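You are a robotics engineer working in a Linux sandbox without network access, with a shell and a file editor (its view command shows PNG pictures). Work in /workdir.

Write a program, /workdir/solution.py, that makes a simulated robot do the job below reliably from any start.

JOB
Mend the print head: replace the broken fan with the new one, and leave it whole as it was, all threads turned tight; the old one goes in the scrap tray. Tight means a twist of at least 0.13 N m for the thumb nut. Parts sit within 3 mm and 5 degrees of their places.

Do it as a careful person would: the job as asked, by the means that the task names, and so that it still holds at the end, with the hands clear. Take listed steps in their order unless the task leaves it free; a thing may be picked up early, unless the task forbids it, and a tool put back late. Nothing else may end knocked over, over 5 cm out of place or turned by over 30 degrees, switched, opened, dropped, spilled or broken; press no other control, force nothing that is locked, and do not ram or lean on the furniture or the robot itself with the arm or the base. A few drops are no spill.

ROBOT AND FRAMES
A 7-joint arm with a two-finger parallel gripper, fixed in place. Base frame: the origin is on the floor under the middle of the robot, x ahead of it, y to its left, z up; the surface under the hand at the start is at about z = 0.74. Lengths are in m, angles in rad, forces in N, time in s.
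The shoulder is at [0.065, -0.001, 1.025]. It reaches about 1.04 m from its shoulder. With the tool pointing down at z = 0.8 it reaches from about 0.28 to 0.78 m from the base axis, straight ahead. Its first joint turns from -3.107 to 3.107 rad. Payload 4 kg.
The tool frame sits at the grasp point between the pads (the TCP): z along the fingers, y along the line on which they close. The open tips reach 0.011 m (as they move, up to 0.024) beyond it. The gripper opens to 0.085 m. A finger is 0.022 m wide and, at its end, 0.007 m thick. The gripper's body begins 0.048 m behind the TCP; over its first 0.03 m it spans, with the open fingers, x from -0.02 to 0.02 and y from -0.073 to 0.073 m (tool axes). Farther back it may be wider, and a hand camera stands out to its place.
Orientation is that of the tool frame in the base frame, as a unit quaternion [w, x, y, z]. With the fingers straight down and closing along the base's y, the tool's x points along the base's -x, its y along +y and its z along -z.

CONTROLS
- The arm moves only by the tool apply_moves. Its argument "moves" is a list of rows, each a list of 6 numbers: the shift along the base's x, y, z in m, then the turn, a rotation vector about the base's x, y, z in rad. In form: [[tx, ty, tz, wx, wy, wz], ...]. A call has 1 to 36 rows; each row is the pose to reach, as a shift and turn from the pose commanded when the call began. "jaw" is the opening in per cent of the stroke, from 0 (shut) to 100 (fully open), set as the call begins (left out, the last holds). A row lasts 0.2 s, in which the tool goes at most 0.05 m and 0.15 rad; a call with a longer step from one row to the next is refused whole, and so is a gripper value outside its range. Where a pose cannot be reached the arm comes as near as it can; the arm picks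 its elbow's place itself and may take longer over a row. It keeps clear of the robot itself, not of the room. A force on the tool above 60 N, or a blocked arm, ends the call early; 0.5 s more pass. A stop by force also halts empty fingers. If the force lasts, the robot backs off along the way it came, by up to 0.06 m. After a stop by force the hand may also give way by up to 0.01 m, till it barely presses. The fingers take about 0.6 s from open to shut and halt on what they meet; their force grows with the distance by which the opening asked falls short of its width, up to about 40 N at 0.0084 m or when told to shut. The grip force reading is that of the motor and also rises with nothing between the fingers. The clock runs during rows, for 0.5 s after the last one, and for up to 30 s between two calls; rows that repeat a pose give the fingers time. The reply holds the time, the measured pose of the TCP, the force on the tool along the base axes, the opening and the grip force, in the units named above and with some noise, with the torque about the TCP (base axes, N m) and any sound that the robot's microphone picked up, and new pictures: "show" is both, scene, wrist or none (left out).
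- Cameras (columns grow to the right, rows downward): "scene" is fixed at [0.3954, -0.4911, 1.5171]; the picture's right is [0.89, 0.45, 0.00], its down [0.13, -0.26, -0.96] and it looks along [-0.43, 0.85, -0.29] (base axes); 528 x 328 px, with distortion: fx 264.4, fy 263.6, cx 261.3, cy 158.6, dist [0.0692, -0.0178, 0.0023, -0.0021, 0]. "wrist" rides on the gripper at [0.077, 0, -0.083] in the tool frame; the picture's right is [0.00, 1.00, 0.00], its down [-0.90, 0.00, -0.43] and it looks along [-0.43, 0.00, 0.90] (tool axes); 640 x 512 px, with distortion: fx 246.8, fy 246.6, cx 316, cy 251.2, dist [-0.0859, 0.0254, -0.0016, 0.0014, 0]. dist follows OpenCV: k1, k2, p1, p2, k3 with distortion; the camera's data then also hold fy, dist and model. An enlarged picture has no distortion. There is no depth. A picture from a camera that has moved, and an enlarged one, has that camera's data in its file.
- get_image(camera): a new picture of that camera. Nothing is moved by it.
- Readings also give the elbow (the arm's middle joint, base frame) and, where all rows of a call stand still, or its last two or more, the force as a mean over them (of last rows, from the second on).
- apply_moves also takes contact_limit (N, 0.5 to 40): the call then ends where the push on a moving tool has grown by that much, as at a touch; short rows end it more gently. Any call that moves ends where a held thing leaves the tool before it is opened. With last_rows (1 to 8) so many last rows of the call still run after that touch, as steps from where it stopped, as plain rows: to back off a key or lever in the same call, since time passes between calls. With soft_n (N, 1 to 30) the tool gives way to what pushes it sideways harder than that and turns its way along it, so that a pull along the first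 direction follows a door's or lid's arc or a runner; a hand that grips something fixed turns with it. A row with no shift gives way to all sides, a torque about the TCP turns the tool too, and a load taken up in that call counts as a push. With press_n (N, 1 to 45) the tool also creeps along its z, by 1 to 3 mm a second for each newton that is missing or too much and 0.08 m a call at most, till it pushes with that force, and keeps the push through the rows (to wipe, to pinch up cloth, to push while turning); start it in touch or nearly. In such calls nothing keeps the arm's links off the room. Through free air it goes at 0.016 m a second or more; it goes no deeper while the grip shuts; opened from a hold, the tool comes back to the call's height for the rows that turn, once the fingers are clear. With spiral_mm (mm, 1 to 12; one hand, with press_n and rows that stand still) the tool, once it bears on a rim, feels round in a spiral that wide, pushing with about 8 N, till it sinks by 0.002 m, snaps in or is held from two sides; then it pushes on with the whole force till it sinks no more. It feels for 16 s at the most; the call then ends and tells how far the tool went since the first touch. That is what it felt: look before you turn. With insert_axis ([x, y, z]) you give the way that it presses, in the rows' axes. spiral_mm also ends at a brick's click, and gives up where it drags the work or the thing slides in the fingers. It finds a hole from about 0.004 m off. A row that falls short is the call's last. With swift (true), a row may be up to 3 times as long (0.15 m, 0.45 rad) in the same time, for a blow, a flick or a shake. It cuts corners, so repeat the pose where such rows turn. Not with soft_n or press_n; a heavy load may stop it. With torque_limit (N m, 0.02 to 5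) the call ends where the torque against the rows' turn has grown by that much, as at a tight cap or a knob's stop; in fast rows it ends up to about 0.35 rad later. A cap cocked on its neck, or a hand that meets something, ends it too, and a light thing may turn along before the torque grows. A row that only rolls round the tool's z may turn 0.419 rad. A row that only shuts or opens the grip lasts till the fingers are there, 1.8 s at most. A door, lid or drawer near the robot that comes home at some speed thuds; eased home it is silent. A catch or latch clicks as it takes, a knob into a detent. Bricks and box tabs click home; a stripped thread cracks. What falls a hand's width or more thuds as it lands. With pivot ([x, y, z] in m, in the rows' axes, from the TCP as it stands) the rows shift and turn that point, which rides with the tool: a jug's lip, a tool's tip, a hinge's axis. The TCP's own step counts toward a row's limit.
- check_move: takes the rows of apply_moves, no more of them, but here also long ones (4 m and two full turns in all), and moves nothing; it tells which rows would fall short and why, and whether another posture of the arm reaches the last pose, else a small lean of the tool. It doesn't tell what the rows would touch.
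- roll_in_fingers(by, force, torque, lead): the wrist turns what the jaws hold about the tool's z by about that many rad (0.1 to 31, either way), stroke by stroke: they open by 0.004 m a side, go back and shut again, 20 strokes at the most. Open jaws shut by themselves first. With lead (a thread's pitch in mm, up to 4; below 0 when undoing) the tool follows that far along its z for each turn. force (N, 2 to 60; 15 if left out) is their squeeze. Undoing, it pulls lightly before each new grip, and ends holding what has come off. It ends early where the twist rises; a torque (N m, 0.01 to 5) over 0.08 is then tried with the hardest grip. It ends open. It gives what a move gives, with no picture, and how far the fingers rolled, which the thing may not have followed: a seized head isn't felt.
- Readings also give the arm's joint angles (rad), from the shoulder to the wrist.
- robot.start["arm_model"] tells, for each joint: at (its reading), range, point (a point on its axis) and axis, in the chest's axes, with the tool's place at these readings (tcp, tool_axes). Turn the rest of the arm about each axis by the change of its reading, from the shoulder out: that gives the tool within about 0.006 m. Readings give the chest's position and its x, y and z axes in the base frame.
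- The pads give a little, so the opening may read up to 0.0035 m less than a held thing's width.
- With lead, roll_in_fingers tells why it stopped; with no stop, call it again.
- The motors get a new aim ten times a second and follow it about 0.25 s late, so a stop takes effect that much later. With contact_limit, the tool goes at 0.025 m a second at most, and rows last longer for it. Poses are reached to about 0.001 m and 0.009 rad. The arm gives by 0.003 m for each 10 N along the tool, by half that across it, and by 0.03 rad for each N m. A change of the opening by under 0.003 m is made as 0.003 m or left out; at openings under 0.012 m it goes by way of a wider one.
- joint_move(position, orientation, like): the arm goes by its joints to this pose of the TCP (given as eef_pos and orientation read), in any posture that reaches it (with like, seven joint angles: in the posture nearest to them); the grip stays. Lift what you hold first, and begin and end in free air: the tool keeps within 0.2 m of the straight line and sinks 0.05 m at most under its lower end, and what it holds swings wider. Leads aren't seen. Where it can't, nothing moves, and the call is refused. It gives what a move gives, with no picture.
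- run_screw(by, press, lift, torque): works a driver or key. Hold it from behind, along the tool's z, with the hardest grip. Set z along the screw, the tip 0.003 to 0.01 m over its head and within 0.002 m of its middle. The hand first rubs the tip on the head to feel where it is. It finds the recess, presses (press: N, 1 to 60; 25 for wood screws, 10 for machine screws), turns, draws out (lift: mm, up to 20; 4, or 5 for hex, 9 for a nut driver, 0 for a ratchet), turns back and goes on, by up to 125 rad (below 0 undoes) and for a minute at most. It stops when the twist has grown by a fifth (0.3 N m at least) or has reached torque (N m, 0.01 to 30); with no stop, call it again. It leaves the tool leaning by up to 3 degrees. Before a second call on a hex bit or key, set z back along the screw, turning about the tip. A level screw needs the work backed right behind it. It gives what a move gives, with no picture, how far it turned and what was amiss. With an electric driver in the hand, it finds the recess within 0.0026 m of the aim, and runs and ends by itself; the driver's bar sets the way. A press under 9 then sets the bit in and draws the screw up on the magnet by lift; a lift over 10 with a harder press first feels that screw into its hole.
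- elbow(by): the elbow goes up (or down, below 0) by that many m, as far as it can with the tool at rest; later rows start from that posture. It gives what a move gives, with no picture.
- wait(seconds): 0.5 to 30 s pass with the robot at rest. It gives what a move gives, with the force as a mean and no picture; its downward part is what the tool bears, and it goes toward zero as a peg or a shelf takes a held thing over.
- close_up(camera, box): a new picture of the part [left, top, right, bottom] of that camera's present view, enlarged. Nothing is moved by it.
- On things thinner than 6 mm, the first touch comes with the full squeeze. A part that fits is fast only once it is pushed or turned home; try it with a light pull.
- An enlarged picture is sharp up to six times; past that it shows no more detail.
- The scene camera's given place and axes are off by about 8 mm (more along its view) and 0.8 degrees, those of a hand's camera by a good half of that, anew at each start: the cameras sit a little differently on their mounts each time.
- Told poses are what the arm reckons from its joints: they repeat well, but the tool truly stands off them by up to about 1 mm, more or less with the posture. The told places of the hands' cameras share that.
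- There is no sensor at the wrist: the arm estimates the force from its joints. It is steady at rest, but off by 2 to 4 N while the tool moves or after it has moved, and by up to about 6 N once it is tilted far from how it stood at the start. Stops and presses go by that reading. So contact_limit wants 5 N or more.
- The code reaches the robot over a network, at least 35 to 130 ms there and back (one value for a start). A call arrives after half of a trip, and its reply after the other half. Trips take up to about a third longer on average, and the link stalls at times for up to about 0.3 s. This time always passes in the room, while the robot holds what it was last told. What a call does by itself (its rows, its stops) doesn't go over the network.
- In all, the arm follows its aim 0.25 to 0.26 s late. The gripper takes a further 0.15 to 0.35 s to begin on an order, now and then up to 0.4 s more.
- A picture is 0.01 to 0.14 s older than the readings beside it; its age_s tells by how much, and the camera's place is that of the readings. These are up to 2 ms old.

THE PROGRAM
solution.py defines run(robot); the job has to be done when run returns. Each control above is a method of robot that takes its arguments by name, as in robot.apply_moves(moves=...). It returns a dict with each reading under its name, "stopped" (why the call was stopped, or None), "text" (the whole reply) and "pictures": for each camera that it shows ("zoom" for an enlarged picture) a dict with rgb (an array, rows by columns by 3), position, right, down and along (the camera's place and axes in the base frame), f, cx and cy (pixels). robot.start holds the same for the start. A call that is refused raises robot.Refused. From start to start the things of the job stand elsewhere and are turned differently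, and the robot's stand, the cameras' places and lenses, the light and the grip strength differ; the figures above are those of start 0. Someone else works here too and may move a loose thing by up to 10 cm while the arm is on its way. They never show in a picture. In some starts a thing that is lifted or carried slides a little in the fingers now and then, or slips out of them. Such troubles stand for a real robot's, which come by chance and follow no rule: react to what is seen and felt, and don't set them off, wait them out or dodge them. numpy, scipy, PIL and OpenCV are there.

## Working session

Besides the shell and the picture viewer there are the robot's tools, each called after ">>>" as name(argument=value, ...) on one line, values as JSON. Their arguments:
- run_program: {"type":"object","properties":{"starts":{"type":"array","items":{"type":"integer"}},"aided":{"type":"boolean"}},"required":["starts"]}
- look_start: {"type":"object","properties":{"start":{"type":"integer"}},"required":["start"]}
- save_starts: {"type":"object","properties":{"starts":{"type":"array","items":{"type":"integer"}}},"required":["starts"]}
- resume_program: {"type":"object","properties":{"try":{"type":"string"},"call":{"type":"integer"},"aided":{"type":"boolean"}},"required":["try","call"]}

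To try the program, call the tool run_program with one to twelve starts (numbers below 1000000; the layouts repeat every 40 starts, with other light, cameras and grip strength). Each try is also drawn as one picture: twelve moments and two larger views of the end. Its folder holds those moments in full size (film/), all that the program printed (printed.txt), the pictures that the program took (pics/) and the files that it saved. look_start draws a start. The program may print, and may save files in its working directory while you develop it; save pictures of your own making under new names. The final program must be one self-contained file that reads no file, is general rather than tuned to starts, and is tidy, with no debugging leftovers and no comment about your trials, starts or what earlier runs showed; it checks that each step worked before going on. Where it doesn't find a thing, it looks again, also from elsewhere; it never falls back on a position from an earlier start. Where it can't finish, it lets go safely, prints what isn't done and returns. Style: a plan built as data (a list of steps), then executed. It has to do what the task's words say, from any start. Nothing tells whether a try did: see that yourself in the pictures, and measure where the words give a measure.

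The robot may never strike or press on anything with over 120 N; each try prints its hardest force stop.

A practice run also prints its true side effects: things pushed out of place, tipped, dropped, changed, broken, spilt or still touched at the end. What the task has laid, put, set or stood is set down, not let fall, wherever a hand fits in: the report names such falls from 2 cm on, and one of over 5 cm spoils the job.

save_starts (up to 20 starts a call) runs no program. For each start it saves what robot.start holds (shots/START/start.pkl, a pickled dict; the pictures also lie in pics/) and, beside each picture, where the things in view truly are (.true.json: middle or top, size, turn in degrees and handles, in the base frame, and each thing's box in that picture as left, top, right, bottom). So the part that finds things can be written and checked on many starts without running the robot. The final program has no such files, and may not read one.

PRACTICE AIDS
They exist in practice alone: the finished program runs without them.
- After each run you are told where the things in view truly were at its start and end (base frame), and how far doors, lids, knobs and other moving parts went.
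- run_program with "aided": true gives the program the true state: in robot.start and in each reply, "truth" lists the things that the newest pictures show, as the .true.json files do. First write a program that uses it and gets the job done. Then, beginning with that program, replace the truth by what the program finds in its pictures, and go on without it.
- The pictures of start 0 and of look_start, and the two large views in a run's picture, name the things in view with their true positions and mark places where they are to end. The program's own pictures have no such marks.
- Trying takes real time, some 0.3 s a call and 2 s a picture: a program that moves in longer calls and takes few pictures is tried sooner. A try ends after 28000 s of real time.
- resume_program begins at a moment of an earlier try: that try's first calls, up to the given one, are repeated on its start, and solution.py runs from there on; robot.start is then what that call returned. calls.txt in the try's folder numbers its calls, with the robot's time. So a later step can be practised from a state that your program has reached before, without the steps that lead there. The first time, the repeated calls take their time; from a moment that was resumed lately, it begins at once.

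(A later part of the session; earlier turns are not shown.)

```bash
cd /workdir && cat src/b_arm.py && cat src/z_debug.py
```

```text
# ------------------------------------------------------------------ motion

class Arm:
    """Moves the hand through states (x, y, z, yaw, pitch, roll) and tracks the commanded one."""

    def __init__(self, robot):
        self.robot = robot
        model = robot.start["arm_model"]
        shoulder, elbow, wrist = np.array(model["point"])[[1, 3, 5]]
        self.shoulder = shoulder + robot.start["chest position"]
        self.span = np.linalg.norm(elbow - shoulder) + np.linalg.norm(wrist - elbow) - 0.02
        self.length = np.linalg.norm(model["tcp"] - wrist)
        self.adopt(robot.start)

    @property
    def hand(self):
        w, x, y, z = self.reading["orientation"]
        tool = Rotation.from_quat([x, y, z, w]).as_matrix()
        return Pose(self.reading["eef_pos"], tool * [-1, 1, -1])

    @property
    def width(self):
        return self.reading["grip_width"]

    def adopt(self, reading):
        """Takes the measured pose of a reading for the commanded one."""
        self.reading = reading
        hand = self.hand
        self.aim = self.state(hand, self.easy_yaw(hand.p) + reading["joint angles"][6])

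    def easy_yaw(self, point):
        """The hand's yaw at which the last joint is in the middle of its range."""
        x, y, _ = point - self.shoulder
        return np.arctan2(y, x) - np.pi

    def twist(self, pose):
        """How far a pose turns the last joint from the middle of its range."""
        return abs(nearest(pose.yaw - self.easy_yaw(pose.p), 0))

    def state(self, pose, yaw_near=None):
        yaw, pitch, roll = Rotation.from_matrix(pose.R).as_euler("ZYX")
        yaw_near = self.easy_yaw(pose.p) if yaw_near is None else yaw_near
        return np.r_[pose.p, nearest(yaw, yaw_near), pitch, roll]

    def reaches(self, pose):
        return np.linalg.norm(pose(UP * self.length) - self.shoulder) < self.span

    def leaned(self, pose, pivot):
        """The pose, leaned about a point toward the robot as far as the arm's reach needs."""
        axis = np.cross(pose.p - self.shoulder, UP)
        for angle in np.arange(0, 0.8, 0.02):
            result = pose.turned(axis / np.linalg.norm(axis) * angle, pivot)
            if self.reaches(result):
                return result
        raise Trouble("a place is out of reach")

    def send(self, states, opening=None, **options):
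        """Runs one row for each state. Returns why the call was stopped, or None."""
        origin = Pose.of(*self.aim)
        rows = []
        for pose in (Pose.of(*state) for state in states):
            turn = Rotation.from_matrix(pose.R @ origin.R.T).as_rotvec()
            rows.append(np.r_[pose.p - origin.p, turn].round(6).tolist())
        if opening is not None:
            options["jaw"] = min(100.0, opening / 0.085 * 100)
        self.reading = self.robot.apply_moves(moves=rows, **options)
        self.aim = np.array(states[-1])
        stopped = self.reading["stopped"]
        error = self.state(self.hand, self.aim[3]) - self.aim
        if not stopped and (np.linalg.norm(error[:3]) > 0.008 or abs(error[3:]).max() > 0.08):
            stopped = "the arm fell short"
        if stopped:
            self.adopt(self.reading)
        return stopped

    def follow(self, waypoints, step=0.04, **options):
        """Goes through the states in straight lines. Returns why it stopped, or None."""
        states, last = [], self.aim
        for goal in waypoints:
            change = goal - last
            rows = max(np.linalg.norm(change[:3]) / step, np.linalg.norm(change[3:]) / 0.13)
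            if rows > 1e-3:
                states += list(np.linspace(last, goal, int(np.ceil(rows)) + 1)[1:])
                last = goal
        states.append(last)
        calls = int(np.ceil(max(len(states) / 36, np.ptp(np.array(states)[:, 3]) / 2.2)))
        for part in np.array_split(states, calls):
            stopped = self.send(part, **options)
            if stopped:
                return stopped
        return None

    def fly(self, waypoints, **options):
        """A move through free air, after which the commanded pose is trimmed."""
        stopped = self.follow(waypoints, **options)
        if stopped:
            raise Trouble(stopped)
        error = self.state(self.hand, self.aim[3]) - self.aim
        self.aim = self.aim + error * (0.8 if np.linalg.norm(error[:3]) > 1.2 * MM else 0.4)

    def go(self, pose, **options):
        self.fly([self.state(pose)], **options)

    def rise(self, height):
        self.fly([self.aim + [0, 0, height, 0, 0, 0]], step=0.015)

    def settle(self, pose):
        """Goes to a nearby pose as exactly as the joints allow."""
        for _ in range(4):
            self.go(pose, step=0.02)
            if apart(self.hand.p, pose.p) < 0.4 * MM and abs(self.hand.p[2] - pose.p[2]) < 0.8 * MM:
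                break

    def feel(self, shift, force, step=0.004):
        """Moves slowly until the shift is made or something resists. Tells if it did."""
        stopped = self.follow([self.aim + np.r_[shift, 0, 0, 0]], step, contact_limit=force)
        if stopped and "force" not in stopped:
            raise Trouble(stopped)
        return bool(stopped)

    def jaw(self, opening):
        self.send([self.aim] * 2, opening)

    def raise_elbow(self):
        self.adopt(self.robot.elbow(by=0.4))


class Eye:
    """The wrist camera with the correction of its mount."""

    def __init__(self, robot, arm):
        self.robot, self.arm = robot, arm
        self.mount = np.zeros(6)
        self.first = View(robot.start["pictures"]["wrist"], self.mount, [])
        self.first_hand = arm.hand

    def view(self, picture, blockers):
        hand = (self.arm.hand, hand_boxes(self.arm.width))
        return View(picture, self.mount, [hand, *blockers])

    def wide(self, blockers=()):
        return self.view(self.robot.get_image(camera="wrist")["pictures"]["wrist"], blockers)

    def zoom(self, point, radius, blockers=()):
        """An enlarged picture of what lies within a radius of a point."""
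        as_at_first = self.first_hand(self.arm.hand.local(point))
        size = self.first.size
        half = size / 2 * np.clip(2.2 * radius * self.first.scale(as_at_first) / size[1], 0.17, 1)
        middle = np.clip(self.first.project(as_at_first), half, size - half)
        box = [int(edge) for edge in np.r_[middle - half, middle + half]]
        return self.view(self.robot.close_up(camera="wrist", box=box)["pictures"]["zoom"], blockers)

    def calibrate(self, sightings, head):
        """Fits the mount and the head's pose to pairs (told camera, head as the camera saw it)."""
        marks = np.array([[20, 20, 70], [-20, -20, 70], [0, 0, 20]]) * MM
        level = Pose.of(*head.p[:2], BENCH_HEIGHT, head.yaw)
        doubts = np.array([6, 6, 6, 12, 12, 12, 50, 50, 2, 2, 2, 100])

        def misses(x):
            truth = level.nudged(x[6:] * MM)(marks)
            return np.array([(told.nudged(x[:6] * MM) * seen)(marks) - truth
                             for told, seen in sightings]).ravel() / MM

        x = least_squares(lambda x: np.r_[misses(x) / 0.4, x / doubts], np.zeros(12)).x
        self.mount = x[:6] * MM
        return level.nudged(x[6:] * MM), abs(misses(x)).max() * MM


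class Bench:
    """A plan of the bench round the head, made from wide pictures: where the mat is bare."""

    CELL = 0.004

    def __init__(self, head, views):
        self.head = head
        self.axis = spread(0.7, self.CELL)
        local = grid(self.axis, self.axis)
        self.points = head(local)
        off_board = np.max(abs(local - HEAD.centre)[:, :2] - [0.075, 0.083], axis=1)
        border = (off_board > 0.02) & (off_board < 0.05)
        self.mat = np.median(np.vstack([
            view.colours(view.project(self.points[border & view.sees(self.points)]))
            for view in views]), axis=0)
        bare = np.any([self.shows_mat(view, self.points) & view.sees(self.points)
                       for view in views], axis=0)
        square = (len(self.axis), -1)
        labels, _ = ndimage.label(ndimage.median_filter(bare.reshape(square), 3))
        counts = np.bincount(labels.ravel()[border], minlength=2)
        self.bare = labels == counts[1:].argmax() + 1
        land = ndimage.binary_fill_holes(self.bare | (off_board < 0.03).reshape(square))
        self.room = ndimage.distance_transform_edt(self.bare) * self.CELL
        self.inland = (ndimage.distance_transform_edt(land)
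                       - ndimage.distance_transform_edt(~land)) * self.CELL

    def shows_mat(self, view, points):
        change = view.colours(view.project(points)) - self.mat
        brightness = change.mean(1)
        hue = np.linalg.norm(change - brightness[:, None], axis=1)
        return (hue < 0.13) & (brightness > -0.7) & (brightness < 0.6)

    def read(self, layer, points):
        cells = np.round((self.head.local(points)[..., :2] - self.axis[0]) / self.CELL)
        i, j = np.clip(cells, 0, len(self.axis) - 1).astype(int).T
        return layer[i, j]

    def halves(self):
        """The middles of the two halves of the bare mat, the one with the head first."""
        points = self.points[self.bare.ravel()]
        order = np.argsort(apart(points, self.head.p))
        return [np.median(half, axis=0) for half in np.array_split(points[order], 2)]


# ================= development logging (not part of the final program) =================
import pickle as _pk, traceback as _tb
np.set_printoptions(precision=1, suppress=True, linewidth=200)
_S = dict(n=0, calls=0, job=None, t=0.0, pic=None)
import builtins as _bi
def _log(*a):
    with open('log.txt', 'a') as f: _bi.print(*a, file=f)
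def print(*a):
    _log('>>', *a); _bi.print(f"[{_S['calls']}]", *a)
class _Proxy:
    def __init__(s, r): s._r = r; s.start = r.start; s.Refused = r.Refused
    def __getattr__(s, name):
        f = getattr(s._r, name)
        def call(**kw):
            _S['calls'] += 1
            r = f(**kw)
            if name in ('get_image', 'close_up'):
                _S['pic'] = list(r['pictures'].values())[0]; _S['truth'] = r.get('truth')
            else:
                _S['t'] = r['time']
                o = {k: (round(v, 3) if isinstance(v, float) else v) for k, v in kw.items() if k != 'moves'}
                m = kw.get('moves', [[0]*6]); tail = ' | '.join(r['text'].split('chest axes')[-1].split('\n')[1:])
                j = _S['job']; p = np.array(r['eef_pos']); p = j.head.local(p) if j and j.head else p
                _log(f"  #{_S['calls']} {r['time']:.0f}s {name[:5]} n={len(m)} d={np.array(m[-1][:3])*1e3} {o} -> {p*1e3} w={r['grip_width']*1e3:.1f} F={r['ft_force']} Tz={r['ft_torque'][2]} j3={r['joint angles'][2]:.1f} j7={r['joint angles'][6]:.1f} {(r['stopped'] or '')[:60]} {tail[:150] if 'stopped in row' not in tail or 'heard' in tail else ''}")
            return r
        return call
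def _rel(p):
    j = _S['job']; q = j.head.inverse() * p if j and j.head else p
    return f"{q.p*1e3} yaw={np.degrees(q.yaw):.1f} tilt={np.degrees(q.tilt):.1f}"
_view0 = Eye.view
def _view(self, picture, blockers):
    v = _view0(self, picture, blockers); _S['n'] += 1; j = _S['job']
    d = dict(picture=picture, mount=self.mount, blockers=[(b[0].p, b[0].R, b[1]) for b in v.blockers], truth=_S.get('truth'), call=_S['calls'],
             reading={k: x for k, x in self.arm.reading.items() if k not in ('pictures', 'truth')}, head=(j.head.p, j.head.R) if j and j.head else None,
             parts={k: (p.pose.p, p.pose.R, p.missing) for k, p in j.parts.items() if p.pose} if j else {}, held=j.held.name if j and j.held else None)
    _pk.dump(d, open(f"v{_S['n']:03d}.pkl", 'wb')); v.number = _S['n']
    _log(f"  #{_S['calls']} picture v{_S['n']:03d} {'wide' if 'dist' in picture else 'zoom'}")
    return v
Eye.view = _view
_fit0 = fit
def fit(view, shape, start, doubt, axes=np.eye(3)):
    p, q = _fit0(view, shape, start, doubt, axes)
    name = [k for k, v in globals().items() if v is shape and k.isupper()]
    j = _S['job']; extra = ''
    if j.held and j.held.shape is shape: g = j.arm.hand.inverse() * p; extra = f" in hand {g.p*1e3} tilt={np.degrees(g.tilt):.1f} (was {j.grip.p*1e3})"
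    _log(f"    fit v{view.number:03d} {name} share={q:.2f} {_rel(p)}{extra}")
    return p, q
_cal0 = Eye.calibrate
def _cal(self, s, h):
    r = _cal0(self, s, h); _log(f"    mount {self.mount*1e3} head {r[0].p*1e3} yaw {np.degrees(r[0].yaw):.2f} err {r[1]*1e3:.2f}"); return r
Eye.calibrate = _cal
_init0 = Job.__init__
def _init(self, robot): _S['job'] = None; _init0(self, robot); _S['job'] = self
Job.__init__ = _init
_perform0 = perform
def perform(job, step):
    _log(f"== {step.what} (t={_S['t']:.0f}, call {_S['calls']})")
    st = {k: v for k, v in job.__dict__.items() if k not in ('robot', 'arm', 'eye', 'bench')}
    return _perform0(job, step)
_run0 = run
def run(robot):
    _S.update(n=0, calls=0, job=None, t=0.0)
    try: _run0(_Proxy(robot))
    except Exception: print('CRASH', _tb.format_exc())
```

```bash
cd /workdir && cat src/c_job.py
```

```text
# ----------------------------------------------------------------- the job

STUD_TOP = 70.7 * MM
THREAD_START = 68 * MM
THREAD_PITCH = 0.8 * MM
NUT_OPENING = 27 * MM
TWISTS = (0.25, 0.25, 0.25, 0.2, 0.17)
CAMERA_OFFSET = 0.077
SURE = 0.6

# Doubts of a fit: shifts along and turns about x, y and z.
LYING = np.array([5 * MM, 5 * MM, 0.3 * MM, 0.003, 0.003, 0.1])
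LOOSE = np.array([5 * MM, 5 * MM, 3 * MM, 0.1, 0.1, 0.1])
SEATED = np.array([0.5 * MM, 0.5 * MM, 3 * MM, 0.03, 0.03, 0.03])
THREADED = np.array([0.1 * MM, 0.1 * MM, 3 * MM, 0.01, 0.01, 0.01])
HELD = np.array([2 * MM, 1 * MM, 3 * MM, 0.01, 0.05, 0.02])

# Low things to keep the fingers off: the head's board and plate, the tray's walls.
BOARD_BOXES = np.array([[-75, 75, -75, 90, 0, 18], [-40, 40, -35, 80, 0, 24]]) * MM
TRAY_BOXES = np.array([[-65, 65, -55, -48, 0, 28], [-65, 65, 48, 55, 0, 28],
                       [-65, -58, -55, 55, 0, 28], [58, 65, -55, 55, 0, 28]]) * MM
CAMERA_BOX = np.array([-0.1, -0.04, -0.025, 0.025, 0.062, 0.11])


class Part:
    """A loose thing: how it is gripped, where it belongs, and where it was last seen.

    size: half its width, and its height. width: the opening when it is held.
    tips: the fingertips' height over its underside. turn: the hand's yaw to it on the head.
    """

    def __init__(self, name, shape, size, width=0.0, tips=0.0, turn=0.0, seat=(0, 0, 0)):
        self.name, self.shape = name, shape
        self.width, self.tips, self.turn = width * MM, tips * MM, turn
        self.seat = Pose.of(*np.array(seat) * MM)
        half, height = size
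        self.boxes = np.array([[-half, half, -half, half, 0, height]]) * MM
        self.pose = None
        self.missing = True


def distance_to(boxes, points):
    """Distance from each point to the nearest of the boxes."""
    beyond = np.maximum(boxes[:, None, 0::2] - points, points - boxes[:, None, 1::2])
    return np.linalg.norm(np.maximum(beyond, 0), axis=2).min(0, initial=1.0)


def box_points(boxes):
    return np.vstack([grid(*(np.linspace(box[k], box[k + 1], 4) for k in (0, 2, 4)))
                      for box in boxes])


class Job:
    def __init__(self, robot):
        self.robot = robot
        self.arm = Arm(robot)
        self.eye = Eye(robot, self.arm)
        self.head = self.bench = None
        self.held = self.grip = None
        self.jaw_middle = 0.0
        self.parts = {part.name: part for part in (
            Part("front nut", NUT, (10, 13), 19.4, 2.0, QUARTER, (-20, -20, 63)),
            Part("rear nut", NUT, (10, 13), 19.4, 2.0, QUARTER, (20, 20, 63)),
            Part("guard", GUARD, (25.5, 16), 14.5, 5.3, QUARTER / 2, (0, 0, 59)),
            Part("broken fan", OLD_FAN, (25, 15), 50, 2.0, QUARTER, (0, 0, 44)),
            Part("new fan", NEW_FAN, (25, 15), 50, 2.0, QUARTER, (0, 0, 44)),
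            Part("scrap tray", TRAY, (65, 28)))}
        self.tray = self.parts["scrap tray"]
        self.tray.boxes = TRAY_BOXES

    # ---- where things are

    def seat(self, part):
        return self.head * part.seat

    def on_studs(self, part):
        return not part.missing and apart(part.pose.p, self.seat(part).p) < 3 * MM

    def others(self, part):
        return [other for other in self.parts.values()
                if other not in (part, self.held) and not other.missing]

    def in_tray(self, point, margin=0.0):
        return (not self.tray.missing
                and (abs(self.tray.pose.local(point)[:2]) < np.array([0.058, 0.048]) - margin).all())

    def support(self, point):
        """Height of the surface under a point."""
        if self.in_tray(point):
            return self.head.p[2] + 4 * MM
        x, y, _ = self.head.local(point)
        tops = [top for x0, x1, y0, y1, _, top in (*BOARD_BOXES, *HEAD_BOXES[1:3])
                if x0 < x < x1 and y0 < y < y1]
        return self.head.p[2] + max(tops, default=0.0)

    def work_yaw(self, turn, period=np.pi):
        """The easiest yaw of the hand that stands at that turn to the head."""
        return nearest(self.head.yaw + turn, self.arm.easy_yaw(self.head.p), period)

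    # ---- getting about

    def travel(self, goal, **options):
        """Goes to a pose by a way that clears the head and whatever lies on the bench."""
        start, end = self.arm.aim, self.arm.state(goal)
        way = np.linspace(start, end, 2 + int(apart(start[:3], end[:3]) / 0.024))
        if self.head is not None:
            hang, lowest = (0.036, 0.04) if self.held else (0.026, 0.06)
            from_head = apart(way[:, :3], self.head([0, 0.012, 0]))
            skyline = np.clip(0.086 - (from_head - 0.105), lowest, 0.086)
            way[:, 2] = np.maximum(way[:, 2], self.head.p[2] + skyline + hang)
        self.arm.fly([*way, end], step=0.035 if self.held else 0.045, **options)
        self.check_hold()

    def vantage(self, point, height, yaw=None, ahead=0.04, pitch=0.0):
        """A pose of the hand from which the camera has a point in plain view."""
        yaw = self.arm.easy_yaw(point) if yaw is None else yaw
        pose = Pose.of(*point, yaw, pitch) * Pose.of(ahead, 0, height)
        return self.arm.leaned(pose, point)

    def load(self):
        """The held part as something that blocks the camera's sight."""
        if not self.held:
            return []
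        return [(self.arm.hand * self.grip, self.held.boxes + np.tile([-5 * MM, 5 * MM], 3))]

    def check_hold(self):
        if self.held and abs(self.arm.width - self.held.width) > 4 * MM:
            raise Trouble(f"the {self.held.name} slipped out of the fingers")

    # ---- looking

    def sight_head(self, guess, slack):
        """The head's pose in an enlarged picture, with that picture."""
        view = self.eye.zoom(guess(HEAD.centre), HEAD.radius, [(guess, HEAD_BOXES)])
        axis = spread(slack, search_step(HEAD) / 2)
        turns = [guess.turned(UP * angle, guess.p) for angle in spread(3 * slack, 0.03)]
        _, pose = seek(view, HEAD, turns, grid(axis, axis))
        pose, share = fit(view, HEAD, pose, np.array([5 * MM] * 3 + [0.01, 0.01, 0.03]))
        return (pose if share > SURE else None), view

    def candidates(self, view, shape, places):
        """Rough poses of a shape at places of a picture, the most likely first."""
        axis = spread(max(0.3 * shape.radius, 6 * MM), search_step(shape))
        centred = Pose.of(*-shape.centre)
        found = [seek(view, shape, [Pose.of(*place, yaw) * centred for yaw in headings(shape)],
                      grid(axis, axis)) for place in places]
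        return [pose for score, pose in sorted(found, key=lambda f: -f[0]) if score > 0.1]

    def measure(self, part, guess, slack, doubt):
        """A part's pose near a guess from an enlarged picture, or None if it isn't there."""
        shape = part.shape
        centre = guess(shape.centre)
        view = self.eye.zoom(centre, 1.3 * shape.radius + slack + 8 * MM, self.load())
        angles = np.array(headings(shape))
        if shape.symmetry:
            angles = angles - angles[len(angles) // 2]
        axis = spread(slack, search_step(shape) / 2)
        _, pose = seek(view, shape, [guess.turned(UP * a, centre) for a in angles], grid(axis, axis))
        pose, share = fit(view, shape, pose, doubt)
        return pose if share > SURE else None

    def measure_on_studs(self, part):
        """The pose of a part that is on the studs, at whatever height, or None if it isn't."""
        shape = part.shape
        guess = Pose.of(*self.seat(part).p[:2], part.pose.p[2], part.pose.yaw)
        view = self.eye.zoom(guess(shape.centre), 1.3 * shape.radius + 12 * MM)
        _, pose = seek(view, shape, [guess], grid([0], [0], spread(6 * MM, MM)))
        pose, share = fit(view, shape, pose, SEATED if shape.symmetry else THREADED)
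        return pose if share > SURE else None

    def could_lie(self, part, point):
        """Whether a point is on the bench and not taken by another part."""
        ring = point + 1.8 * part.shape.radius * np.array(
            [[np.cos(a), np.sin(a), 0] for a in np.arange(16) * np.pi / 8])
        on_bench = (self.bench.read(self.bench.inland, point) > 0
                    or self.bench.read(self.bench.bare, ring).mean() > 0.4)
        return on_bench and all(
            apart(point, other.pose.p) > 0.7 * max(other.shape.radius, part.shape.radius)
            for other in self.others(part) if self.tray not in (other, part))

    def spot(self, part, view):
        """Looks for a part in a wide picture taken from where the hand is."""
        shape, eye = part.shape, view.camera.p
        places = []
        for blob in blobs(view, shape, self.head.p[2] + shape.centre[2], 25):
            for level in (0, 4, 18, 24, 44, 48):
                place = blob + (eye - blob) * level * MM / (eye[2] - blob[2])
                floor = self.head.p[2] if part is self.tray else self.support(place)
                if abs(floor - self.head.p[2] - level * MM) < MM and self.could_lie(part, place):
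                    places.append(place)
        for guess in self.candidates(view, shape, places[:10])[:3]:
            pose = self.measure(part, guess, 6 * MM, LYING)
            if pose:
                part.pose, part.missing = pose, False
                return True
        return False

    def lookouts(self, part):
        """Poses from which to look for a part, starting over the place where it was last."""
        if part.pose is not None:
            yield self.vantage(np.r_[part.pose.p[:2], self.head.p[2]], 0.22)
        for turn in (0, 1.2, -1.2):
            for middle in self.bench.halves():
                yield self.vantage(middle, 0.3, self.arm.easy_yaw(middle) + turn)
            yield self.vantage(self.head.p, 0.18, self.arm.easy_yaw(self.head.p) + turn)

    def find(self, part):
        part.missing = True
        for pose in self.lookouts(part):
            self.travel(pose)
            if self.spot(part, self.eye.wide(self.load())):
                return
        raise Failure(f"the {part.name} is not to be found")

    def measure_grip(self):
        """Measures how the held part sits in the fingers."""
        shape, hand = self.held.shape, self.arm.hand
        guess = hand * self.grip
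        view = self.eye.zoom(guess(shape.centre) - UP * 3 * MM, 1.3 * shape.radius + 12 * MM)
        swings = spread(0.3, 0.06) if shape.symmetry else [0.0]
        poses = [guess.turned(hand.R[:, 1] * a, hand([0, 0, -0.018])) for a in swings]
        shifts = grid(spread(6 * MM, 1.5 * MM), [0], np.arange(-12, 4, 1.5) * MM) @ hand.R.T
        pose, share = fit(view, shape, seek(view, shape, poses, shifts)[1], HELD, hand.R)
        if share < SURE:
            return False
        self.grip = hand.inverse() * pose
        self.jaw_middle = float(np.clip(self.grip.p[1], -1.5 * MM, 1.5 * MM))
        return True

    # ---- taking and leaving

    def grasp(self, part, pose, turn, pitch=0.0):
        """The hand's pose for holding a part that stands at a pose."""
        pad = part.tips + 5 * MM
        length = tip_depth(part.width) - (5 * MM - 0.011 * abs(np.sin(pitch))) / np.cos(pitch)
        return pose * Pose.of(0, 0, pad, turn, pitch) * Pose.of(0, -self.jaw_middle, length)

    def opening(self, part):
        if self.on_studs(part) and part.shape is NUT:
            return NUT_OPENING
        return part.width + (10 * MM if self.on_studs(part) else 14 * MM)

    def clearance(self, hand, part, floor):
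        """How near the open hand comes to anything that rises above a floor."""
        boxes = np.vstack([hand_boxes(self.opening(part)), CAMERA_BOX])
        points = hand(box_points(boxes))
        things = [(self.head, np.vstack([BOARD_BOXES, HEAD_BOXES[:3]]))]
        things += [(other.pose, other.boxes) for other in self.others(part)]
        gaps = [distance_to(boxes[pose.p[2] + boxes[:, 5] > floor + 2 * MM], pose.local(points))
                for pose, boxes in things]
        leaning_wall = self.bench.read(self.bench.inland, points) + 0.4 * (points[:, 2] - floor)
        return min(np.min(gaps), leaning_wall.min())

    def best_grasp(self, part):
        if self.on_studs(part):
            return self.grasp(part, part.pose, nearest(
                part.turn, self.work_yaw(part.turn) - part.pose.yaw, QUARTER))
        choices = []
        for turn in part.turn + np.arange(0, 2 * np.pi, QUARTER if part.shape.symmetry else 0.3):
            for pitch in np.arange(0, 0.7, 0.04):
                hand = self.grasp(part, part.pose, turn, pitch)
                if self.arm.reaches(hand) and self.arm.twist(hand) < 2.4:
                    detour = abs(nearest(hand.yaw - self.work_yaw(part.turn), 0))
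                    room = min(self.clearance(hand, part, part.pose.p[2]), 0.015)
                    choices.append((room - 0.002 * detour - 0.02 * pitch, hand))
                    break
        if not choices:
            raise Failure(f"the {part.name} is out of reach")
        return max(choices, key=lambda choice: choice[0])[1]

    def approach(self, part):
        """Brings the open hand over a part and measures it from there."""
        for _ in range(4):
            if part.missing:
                self.find(part)
            before = part.pose
            self.travel(self.best_grasp(part).raised(0.048), opening=self.opening(part))
            pose = (self.measure_on_studs(part) if self.on_studs(part)
                    else self.measure(part, before, 9 * MM, LYING))
            part.missing = pose is None
            if pose:
                part.pose = pose
                if apart(pose.p, before.p) < 6 * MM:
                    return
        raise Trouble(f"the {part.name} is not where it was seen")

    def straddle(self, part, hand):
        """Lowers the open fingers round a part."""
        self.arm.settle(hand.raised(0.02))
        if self.arm.feel(-UP * 0.02, 8, step=0.005) and self.arm.hand.p[2] > hand.p[2] + 2 * MM:
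            raise Trouble(f"the fingers met something on the way to the {part.name}")

    def hold(self, part):
        """Notes that the shut fingers have the part."""
        self.held, self.grip = part, self.arm.hand.inverse() * part.pose
        self.check_hold()

    def take(self, part):
        """Gets a part into the hand, from the head or from wherever it lies."""
        if self.held is part:
            return
        self.approach(part)
        if part.shape is NUT and self.on_studs(part):
            self.unscrew(part)
            return
        height = 0.01 + (self.head.p[2] + STUD_TOP - part.pose.p[2] if self.on_studs(part) else 0)
        self.straddle(part, self.best_grasp(part))
        self.arm.jaw(0)
        self.hold(part)
        if self.arm.feel(UP * height, 20):
            self.release(part.pose)
            raise Trouble(f"the {part.name} is stuck")
        self.check_hold()

    def release(self, pose):
        """Opens the fingers and lifts them off the held part, which stays at the pose."""
        part, self.held = self.held, None
< truncated lines 320-328 >
...P * 5 * MM, 6, step=0.002)
        self.check_hold()
        return self.arm.hand.p[2] - hand.p[2]

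    def resting(self, point, yaw):
        """The held part's pose at a point for that yaw of the hand, leaned if reach needs it."""
        pose = Pose.of(*point, yaw + self.grip.yaw)
        return self.arm.leaned(pose * self.grip.inverse(), pose.p) * self.grip

    def set_down(self, pose):
        self.travel((pose * self.grip.inverse()).raised(0.02))
        if self.lower_to(pose, 0.02) > 0.013:
            raise Trouble(f"something is in the way of the {self.held.name}")
        self.release(Pose.of(*pose.p, pose.yaw))

    def free_spot(self, part):
        """The bare place nearest to the head with room for a part and for the fingers."""
        bench = self.bench
        points = bench.points[bench.bare.ravel()]
        room = bench.room[bench.bare]
        for other in self.others(part):
            room = np.minimum(room, apart(points, other.pose.p) - 1.2 * other.shape.radius)
        lack = np.maximum(part.shape.radius + 0.032 - room, 0)
        exposure = np.maximum(0.09 - bench.inland[bench.bare], 0)
        stretch = np.maximum(apart(points, self.arm.shoulder) - self.arm.span + 0.03, 0)
        return points[np.argmin(apart(points, self.head.p) + 20 * (lack + stretch) + 3 * exposure)]

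    def park(self):
        """Sets the held part down on a bare place of the mat."""
        part = self.held
        for _ in range(3):
            pose = self.resting(self.free_spot(part), self.work_yaw(part.turn))
            self.travel((pose * self.grip.inverse()).raised(0.055))
            view = self.eye.wide(self.load())
            axis = spread(part.shape.radius + 0.01, 3 * MM)
            patch = grid(axis, axis)
            patch = pose.p + patch[apart(patch, 0) < axis[-1]]
            blocked = view.sees(patch) & ~self.bench.shows_mat(view, patch)
            if blocked.mean() < 0.06:
                break
            self.map_bench()
        self.measure_grip()
        self.set_down(self.resting(pose.p, self.work_yaw(part.turn)))

    # ---- the thread

    def around(self, nut, yaw, lift):
        """The hand's state with the fingers round a nut that is so far up its stud."""
        pose = Pose.of(*self.seat(nut).raised(lift).p, yaw)
        return self.arm.state(self.grasp(nut, pose, 0))

    def stroke(self, nut, yaws, lifts, opening, pull=0.0, **options):
        """Sets the jaws, then turns the hand about a stud from one yaw and lift to another."""
        states = [self.around(nut, yaw, lift)
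                  for yaw, lift in zip(np.linspace(*yaws, 5), np.linspace(*lifts, 5))]
        if np.linalg.norm((self.arm.aim - states[0])[:3]) < 0.3 * MM:
            del states[0]
        if pull:
            states.append(states[-1] + [0, 0, pull, 0, 0, 0])
        return self.arm.send([self.arm.aim, *states], opening, **options)

    def stroke_yaws(self):
        """The ends of the quarter turn in which the fingers clear the guard's knob."""
        middle = self.work_yaw(QUARTER / 2)
        return middle - QUARTER / 2, middle + QUARTER / 2

    def unscrew(self, nut):
        """Turns a nut off its stud, with a light pull after each stroke, and lifts it."""
        low, high = self.stroke_yaws()
        lift = max(0.0, self.seat(nut).local(nut.pose.p)[2])
        self.straddle(nut, Pose.of(*self.around(nut, low, lift)))
        for _ in range(45):
            before = self.arm.hand.p[2]
            raised = min(lift + THREAD_PITCH / 4, 5.4 * MM)
            stopped = self.stroke(nut, (low, high), (lift, raised), 0, pull=2 * MM)
            if stopped:
                raise Trouble(stopped)
            lift = raised
            nut.pose = self.seat(nut).raised(lift)
            if self.arm.hand.p[2] - before > 1.3 * MM and not self.arm.feel(UP * 0.012, 12):
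                self.held = nut
                self.grip = self.grasp(nut, Pose.of(), 0).inverse()
                self.check_hold()
                return
            self.stroke(nut, (high, low), (lift, lift), NUT_OPENING)
        raise Trouble(f"the {nut.name} does not come off")

    def nut_lift(self, nut):
        """Looks how far a nut on its stud stands above the guard."""
        pose = self.measure_on_studs(nut)
        if pose is None:
            nut.missing = True
            raise Trouble(f"the {nut.name} is not on its stud")
        nut.pose = pose
        return self.seat(nut).local(pose.p)[2]

    def run_down(self, nut, lift):
        """Turns a nut that stands between the open fingers down to the guard."""
        low, high = self.stroke_yaws()
        for _ in range(7):
            for _ in range(9):
                lowered = max(lift - THREAD_PITCH / 4, 0)
                stopped = self.stroke(nut, (high, low), (lift, lowered), 0, torque_limit=0.2)
                lift = lowered
                self.stroke(nut, (self.arm.aim[3], high), (lift, lift), NUT_OPENING)
                if stopped:
                    break
            lift = self.nut_lift(nut)
            if stopped and lift < MM:
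                self.arm.rise(0.03)
                return
        raise Trouble(f"the {nut.name} does not run down")

    # ---- the steps of the plan

    def find_head(self):
        hand = self.arm.hand
        self.arm.rise(max(BENCH_HEIGHT + 0.36 - hand.p[2], 0))
        self.arm.raise_elbow()
        bearing = self.arm.easy_yaw(hand.p) + np.pi
        for turn in (0, 0.7, -0.7, 1.4, -1.4):
            direction = np.array([np.cos(bearing + turn), np.sin(bearing + turn), 0])
            below = np.r_[self.arm.shoulder[:2], BENCH_HEIGHT] + 0.52 * direction
            self.travel(self.vantage(below, 0.4))
            view = self.eye.wide()
            places = blobs(view, HEAD, BENCH_HEIGHT + HEAD.centre[2], 6)
            for guess in self.candidates(view, HEAD, places)[:2]:
                self.head, _ = self.sight_head(guess, 0.012)
                if self.head:
                    self.travel(self.vantage(self.head.p, 0.36))
                    self.bench = Bench(self.head, [view, self.eye.wide()])
                    return
        raise Failure("the print head is not to be found")

    def calibrate(self):
        """Looks at the head from all round, which tells its pose and the camera's mount."""
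        sightings = []
        for turn, height, ahead, pitch in ((0, 0.18, 0.03, 0), (1.5, 0.13, 0.03, 0),
                                           (0.8, 0.12, 0.05, 0), (0, 0.13, 0.02, 0.3),
                                           (-0.8, 0.12, 0.05, 0), (-1.5, 0.14, 0.04, -0.2)):
            yaw = self.work_yaw(0, QUARTER) + turn
            self.travel(self.vantage(self.head.p, height, yaw, ahead, pitch), opening=0.085)
            pose, view = self.sight_head(self.head, 0.014 if len(sightings) < 2 else 0.007)
            if pose:
                sightings.append((view.told, view.camera.inverse() * pose))
                self.head, error = self.eye.calibrate(sightings, pose)
        if len(sightings) < 5 or error > 1.2 * MM:
            raise Trouble("the views of the head do not agree")
        for name in ("front nut", "rear nut", "guard", "broken fan"):
            part = self.parts[name]
            part.pose, part.missing = self.seat(part), False

    def map_bench(self, wanted=()):
        views = []
        for middle in self.bench.halves():
            self.travel(self.vantage(middle, 0.3))
            views.append(self.eye.wide(self.load()))
            for part in wanted:
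                if part.missing:
                    self.spot(part, views[-1])
        self.bench = Bench(self.head, views)

    def survey(self, *names):
        wanted = [self.parts[name] for name in names]
        self.map_bench(wanted)
        for part in wanted:
            if part.missing:
                self.find(part)

    def put_aside(self, name):
        part = self.parts[name]
        if part.missing and self.held is not part:
            self.find(part)
        if self.held is part or self.bench.read(self.bench.room, part.pose.p) < part.shape.radius:
            self.take(part)
            self.park()
            self.approach(part)

    def scrap(self, name):
        fan, tray = self.parts[name], self.tray
        if fan.missing and self.held is not fan:
            self.find(fan)
        if self.held is fan or not self.in_tray(fan.pose.p, 0.02):
            self.take(fan)
            for _ in range(4):
                if tray.missing:
                    self.find(tray)
                yaw = nearest(tray.pose.yaw + QUARTER, self.arm.easy_yaw(tray.pose.p), np.pi)
                point = tray.pose([0, 0, 4 * MM])
                self.travel((self.resting(point, yaw) * self.grip.inverse()).raised(0.075))
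                pose = self.measure(tray, tray.pose, 0.018, LYING)
                tray.missing = pose is None
                if pose:
                    break
            else:
                raise Trouble("the scrap tray is not where it was seen")
            tray.pose = pose
            yaw = nearest(tray.pose.yaw + QUARTER, yaw, np.pi)
            self.set_down(self.resting(tray.pose([0, 0, 4 * MM]), yaw))
        self.approach(fan)
        if not self.in_tray(fan.pose.p, 0.02):
            raise Trouble("the broken fan is not in the scrap tray")

    def put_on_studs(self, part, height, yaw):
        """Lowers the held part over the studs until it rests at a height above the bench."""
        seat = self.seat(part)
        drop = STUD_TOP + 6 * MM - height
        misses = [(0, 0), (0, 0), (1, 0), (-1, 0), (0, 1), (0, -1)]
        for attempt, (ahead, aside) in enumerate(misses):
            pose = Pose.of(*seat.p[:2], self.head.p[2] + height, yaw + self.grip.yaw)
            if part.shape.symmetry:
                pose = Pose.of(*pose.p, nearest(seat.yaw, pose.yaw, QUARTER))
            if attempt == 0:
                self.travel((pose * self.grip.inverse()).raised(drop + 0.008))
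            if not self.measure_grip():
                break
            pose = pose.shifted(Pose.of(yaw=yaw)([ahead, aside, 0]) * 1.1 * MM)
            self.arm.settle((pose * self.grip.inverse()).raised(drop))
            if self.lower_to(pose, drop) < 1.5 * MM:
                return Pose(np.r_[seat.p[:2], pose.p[2]], pose.R)
            self.arm.feel(UP * ((pose * self.grip.inverse()).p[2] + drop - self.arm.hand.p[2]), 20)
        self.park()
        raise Trouble(f"the {part.name} does not go on the studs")

    def mount(self, name):
        part = self.parts[name]
        if self.held is part or not self.on_studs(part):
            self.take(part)
            self.release(self.put_on_studs(part, part.seat.p[2], self.work_yaw(part.turn)))
        self.approach(part)
        if np.linalg.norm(part.pose.p - self.seat(part).p) > 1.5 * MM or part.pose.tilt > 0.04:
            self.take(part)
            raise Trouble(f"the {part.name} does not sit flat on the head")

    def screw_on(self, name):
        nut = self.parts[name]
        low, high = self.stroke_yaws()
        if self.held is nut or not self.on_studs(nut):
            self.take(nut)
            pose = self.put_on_studs(nut, THREAD_START, high)
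            self.release(pose)
        self.approach(nut)
        lift = self.seat(nut).local(nut.pose.p)[2]
        self.straddle(nut, Pose.of(*self.around(nut, high, lift)))
        self.run_down(nut, lift)

    def tighten(self, name):
        nut = self.parts[name]
        hand = Pose.of(*self.around(nut, self.stroke_yaws()[1], 0))
        for twist in TWISTS:
            self.travel(hand.raised(0.03), opening=NUT_OPENING)
            self.straddle(nut, hand)
            self.arm.adopt(self.robot.roll_in_fingers(by=1.3, force=40, torque=twist,
                                                      lead=THREAD_PITCH / MM))
            tight = "torque asked for" in self.arm.reading["text"]
            self.arm.rise(0.03)
            if tight:
                return
        raise Trouble(f"the {nut.name} does not get tight")

    def inspect(self):
        self.travel(self.vantage(self.head.p, 0.13, self.work_yaw(-QUARTER / 2), 0), opening=0.085)
        for name in ("front nut", "rear nut"):
            if abs(self.nut_lift(self.parts[name])) > 1.5 * MM:
                raise Failure(f"the {name} stands off the guard")

    def withdraw(self):
        self.travel(self.vantage(self.head.p, 0.22, ahead=0.08))

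    def recover(self):
        """After trouble: notes a lost part, and lifts the hand clear."""
        if self.held and abs(self.arm.width - self.held.width) > 4 * MM:
            self.held.pose, self.held.missing = self.arm.hand * self.grip, True
            self.held = None
        if not self.held and self.arm.reading["finger_force"] > 5:
            self.arm.jaw(self.arm.width + 8 * MM)
        self.arm.follow([self.arm.aim + [0, 0, 0.02, 0, 0, 0]], 0.01)

    def give_up(self):
        """Sets down what the hand holds and lifts the hand clear."""
        self.recover()
        if self.held:
            self.park()
        if self.head:
            self.withdraw()


Step = namedtuple("Step", "what action arguments")

PLAN = [
    Step("find the print head", Job.find_head, ()),
    Step("measure the print head", Job.calibrate, ()),
    Step("find the scrap tray and the new fan", Job.survey, ("scrap tray", "new fan")),
    Step("take off the front thumb nut", Job.put_aside, ("front nut",)),
    Step("take off the rear thumb nut", Job.put_aside, ("rear nut",)),
    Step("take off the fan guard", Job.put_aside, ("guard",)),
    Step("put the broken fan in the scrap tray", Job.scrap, ("broken fan",)),
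    Step("put the new fan on the studs", Job.mount, ("new fan",)),
    Step("put the fan guard back", Job.mount, ("guard",)),
    Step("screw on the front thumb nut", Job.screw_on, ("front nut",)),
    Step("screw on the rear thumb nut", Job.screw_on, ("rear nut",)),
    Step("tighten the front thumb nut", Job.tighten, ("front nut",)),
    Step("tighten the rear thumb nut", Job.tighten, ("rear nut",)),
    Step("check the print head", Job.inspect, ()),
    Step("take the hand away", Job.withdraw, ()),
]
ATTEMPTS = 6


def perform(job, step):
    for _ in range(ATTEMPTS):
        try:
            return step.action(job, *step.arguments)
        except (Trouble, job.robot.Refused) as trouble:
            print(f"{step.what}: {trouble}")
            job.recover()
    raise Failure("every attempt failed")


def run(robot):
    job = Job(robot)
    for index, step in enumerate(PLAN):
        try:
            perform(job, step)
        except (Failure, robot.Refused) as failure:
            print(f"Stopped: {failure}.")
            print("Not done: " + "; ".join(left.what for left in PLAN[index:]) + ".")
            try:
                job.give_up()
            except (Trouble, Failure, robot.Refused) as trouble:
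                print(f"The hand could not be cleared: {trouble}.")
            return
    print("The print head is mended.")
```

```bash
cd /workdir && sed -n 312,335p src/c_job.py; cat dev/common.py dev/show.py dev/brief.py dev/t6.py dev/truth.py dev/mont.py; ls runs
```

```text
        if self.arm.feel(UP * height, 20):
            self.release(part.pose)
            raise Trouble(f"the {part.name} is stuck")
        self.check_hold()

    def release(self, pose):
        """Opens the fingers and lifts them off the held part, which stays at the pose."""
        part, self.held = self.held, None
        part.pose, part.missing = pose, False
        self.arm.jaw(part.width + 8 * MM)
        self.arm.rise(0.045)

    def lower_to(self, pose, start):
        """Lowers the held part to a pose from a height over it. Returns how high it stayed."""
        hand = pose * self.grip.inverse()
        if not self.arm.feel(-UP * (start + 4 * MM), 6, step=0.003):
            self.arm.feel(-UP * 5 * MM, 6, step=0.002)
        self.check_hold()
        return self.arm.hand.p[2] - hand.p[2]

    def resting(self, point, yaw):
        """The held part's pose at a point for that yaw of the hand, leaned if reach needs it."""
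        pose = Pose.of(*point, yaw + self.grip.yaw)
        return self.arm.leaned(pose * self.grip.inverse(), pose.p) * self.grip
import sys,pickle,glob,time; sys.path[:0]=['/workdir/src','/workdir/dev']
import numpy as np, cv2
np.set_printoptions(precision=2,suppress=True,linewidth=170)
from truth import truth
def mont(ims,cols,sc=1,out='pics/a.png'):
    ims=list(ims)
    while len(ims)%cols: ims.append(0*ims[0])
    cv2.imwrite(out,cv2.resize(np.vstack([np.hstack(ims[i:i+cols]) for i in range(0,len(ims),cols)]),None,fx=sc,fy=sc,interpolation=cv2.INTER_AREA))
def bgr(v): return np.clip(np.exp(v.image)-12,0,255).astype(np.uint8)[:,:,::-1].copy()
def dots(im,uv,col=(0,0,255),r=16):
    for q in uv: cv2.circle(im,tuple(np.int32(np.clip(q,-1e4,1e4)*16)),r,col,-1,cv2.LINE_AA,4)
    return im
def handof(S,r):
    q=r['orientation']; return S.Pose(r['eef_pos'],S.Rotation.from_quat([*q[1:],q[0]]).as_matrix()@np.diag([-1.,1,-1]))
# show.py run_dir cols scale n n n ...
import sys,pickle,numpy as np,cv2
sys.path.insert(0,'/workdir/dev')
from common import mont
d0=sys.argv[1]; ims=[]
for n in sys.argv[4:]:
    r=d0
    if ':' in n: r,n=n.split(':'); r='runs/'+r
    d=pickle.load(open(f'{r}/v{int(n):03d}.pkl','rb'))
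    im=cv2.resize(d['picture']['rgb'][:,:,::-1],(640,512)).copy(); cv2.putText(im,n,(5,25),0,0.9,(0,255,255),2); ims.append(im)
    if d['truth'] and d['head']:
        p,R=d['head']
        print(n,[(t['name'],((np.array(t['centre'])-p)@R*1e3).round().tolist(),t.get('tilt')) for t in d['truth'] if 'centre' in t and 'leaf' not in t['name'] and 'tray' not in t['name']])
mont(ims,int(sys.argv[2]),float(sys.argv[3]))
import sys,re,os
# print log with stroke series folded
lines=open([f for f in (sys.argv[1]+'/log.txt',sys.argv[1]+'/printed.txt') if os.path.exists(f)][0]).read().split('\n')
a=int(sys.argv[2]) if len(sys.argv)>2 else 0; b=int(sys.argv[3]) if len(sys.argv)>3 else 10**9
cur=0; buf=[]
def flush():
    global buf
    if len(buf)>8:
        for l in buf[:2]: print(l)
        print(f'     ... {len(buf)-6} strokes')
        for l in buf[-4:]: print(l)
    else:
        for l in buf: print(l)
    buf=[]
for l in lines:
    m=re.match(r'\s*#(\d+)',l)
    if m: cur=int(m.group(1))
    if not a<=cur<=b: continue
    l=re.sub(r'\s+',' ',l).replace('[ ','[').replace("'contact_limit'",'cl').replace("'torque_limit'",'tl').replace("'jaw'",'jaw').replace('apply ','').replace('{} ','')[:200]
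    l=re.sub(r'stopped in row (\d+)\S* ?',r'STOP\1 ',l)
    if 'picture' in l and '#' in l: continue
    if re.search(r'n=[567] .*jaw: (0.0|31.765)',l) and re.search(r'd=\[-?0\.\d? -?0\.\d? -?[012]\.',l): buf.append(l)
    else: flush(); print(l)
flush()
from common import *
import a_vision as S
from a_vision import *
for i in range(40):
    s=pickle.load(open(f'shots/{i}/start.pkl','rb')); T=truth(i)
    v=View(s['pictures']['wrist'],np.zeros(6),[(handof(S,s),hand_boxes(s['grip_width']))])
    o=f'{i:2d} '
    for name,sh in (('fan guard',HEAD),('new fan',NEW_FAN),('scrap tray',TRAY)):
        t0=time.time(); c=np.array(T[name].get('centre',T[name].get('top'))); c[2]=0.74
        R=[]
        for b in blobs(v,sh,0.74+sh.centre[2],6):
            ax=spread(0.3*sh.radius,search_step(sh))
            ps=[Pose.of(*b,yaw)*Pose.of(*-sh.centre) for yaw in headings(sh)]
            R.append(seek(v,sh,ps,grid(ax,ax)))
        R.sort(key=lambda r:-r[0])
        p,q=fit(v,sh,R[0][1],np.array([.01,.01,.001,.005,.005,.2]))
        ok=apart(p.p,c)<0.015; dy=np.degrees(nearest(p.yaw-np.radians(T[name]['yaw']),0,2*np.pi/sh.symmetry))
        o+=f"| {'ok ' if ok else 'BAD' if v.sees(c[None]+UP*.01)[0] else '---'} {R[0][0]:.2f} {R[1][0] if len(R)>1 else 0:.2f} q={q:.2f} dy={dy:4.0f} {time.time()-t0:.1f}s "
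    print(o)
import json,glob,numpy as np,pickle
def truth(i):
    T={}
    for f in glob.glob(f'shots/{i}/pics/*.true.json'):
        for t in json.load(open(f))['things']:
            k=t['name']
            if k=='thumb nut': T.setdefault(k,[]).append(t)
            elif k not in T or 'centre' in t: T[k]=t
    return T
import sys,cv2,numpy as np,pickle,os
# usage: mont.py out cols scale files...
out,cols,sc=sys.argv[1],int(sys.argv[2]),float(sys.argv[3])
ims=[]
for f in sys.argv[4:]:
    flip=f.endswith('!'); f=f.rstrip('!')
    if f.endswith('.pkl'):
        d=pickle.load(open(f,'rb'))
        p=d['pictures'] if 'pictures' in d else {'x':d}
        im=cv2.cvtColor(list(p.values())[0]['rgb'],cv2.COLOR_RGB2BGR)
    else: im=cv2.imread(f)
    if flip: im=im[::-1,::-1].copy()
    im=cv2.resize(im,(int(640*sc),int(512*sc)),interpolation=cv2.INTER_AREA)
    cv2.putText(im,os.path.basename(f)[:-4],(4,16),0,0.5,(0,255,255),1)
    ims.append(im)
while len(ims)%cols: ims.append(np.zeros_like(ims[0]))
cv2.imwrite(out,np.vstack([np.hstack(ims[i:i+cols]) for i in range(0,len(ims),cols)]))
002_start1
004_start0
005_start0
006_start0
007_start0
008_start0
009_start0
010_start0
011_start0
012_start0
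013_start0
014_start2
014_start21
014_start33
014_start36
014_start5
014_start9
015_start11
015_start12
015_start13
015_start14
015_start15
015_start2
015_start5
015_start9
016_start13
016_start14
016_start2
016_start9
017_start5
018_start5
```

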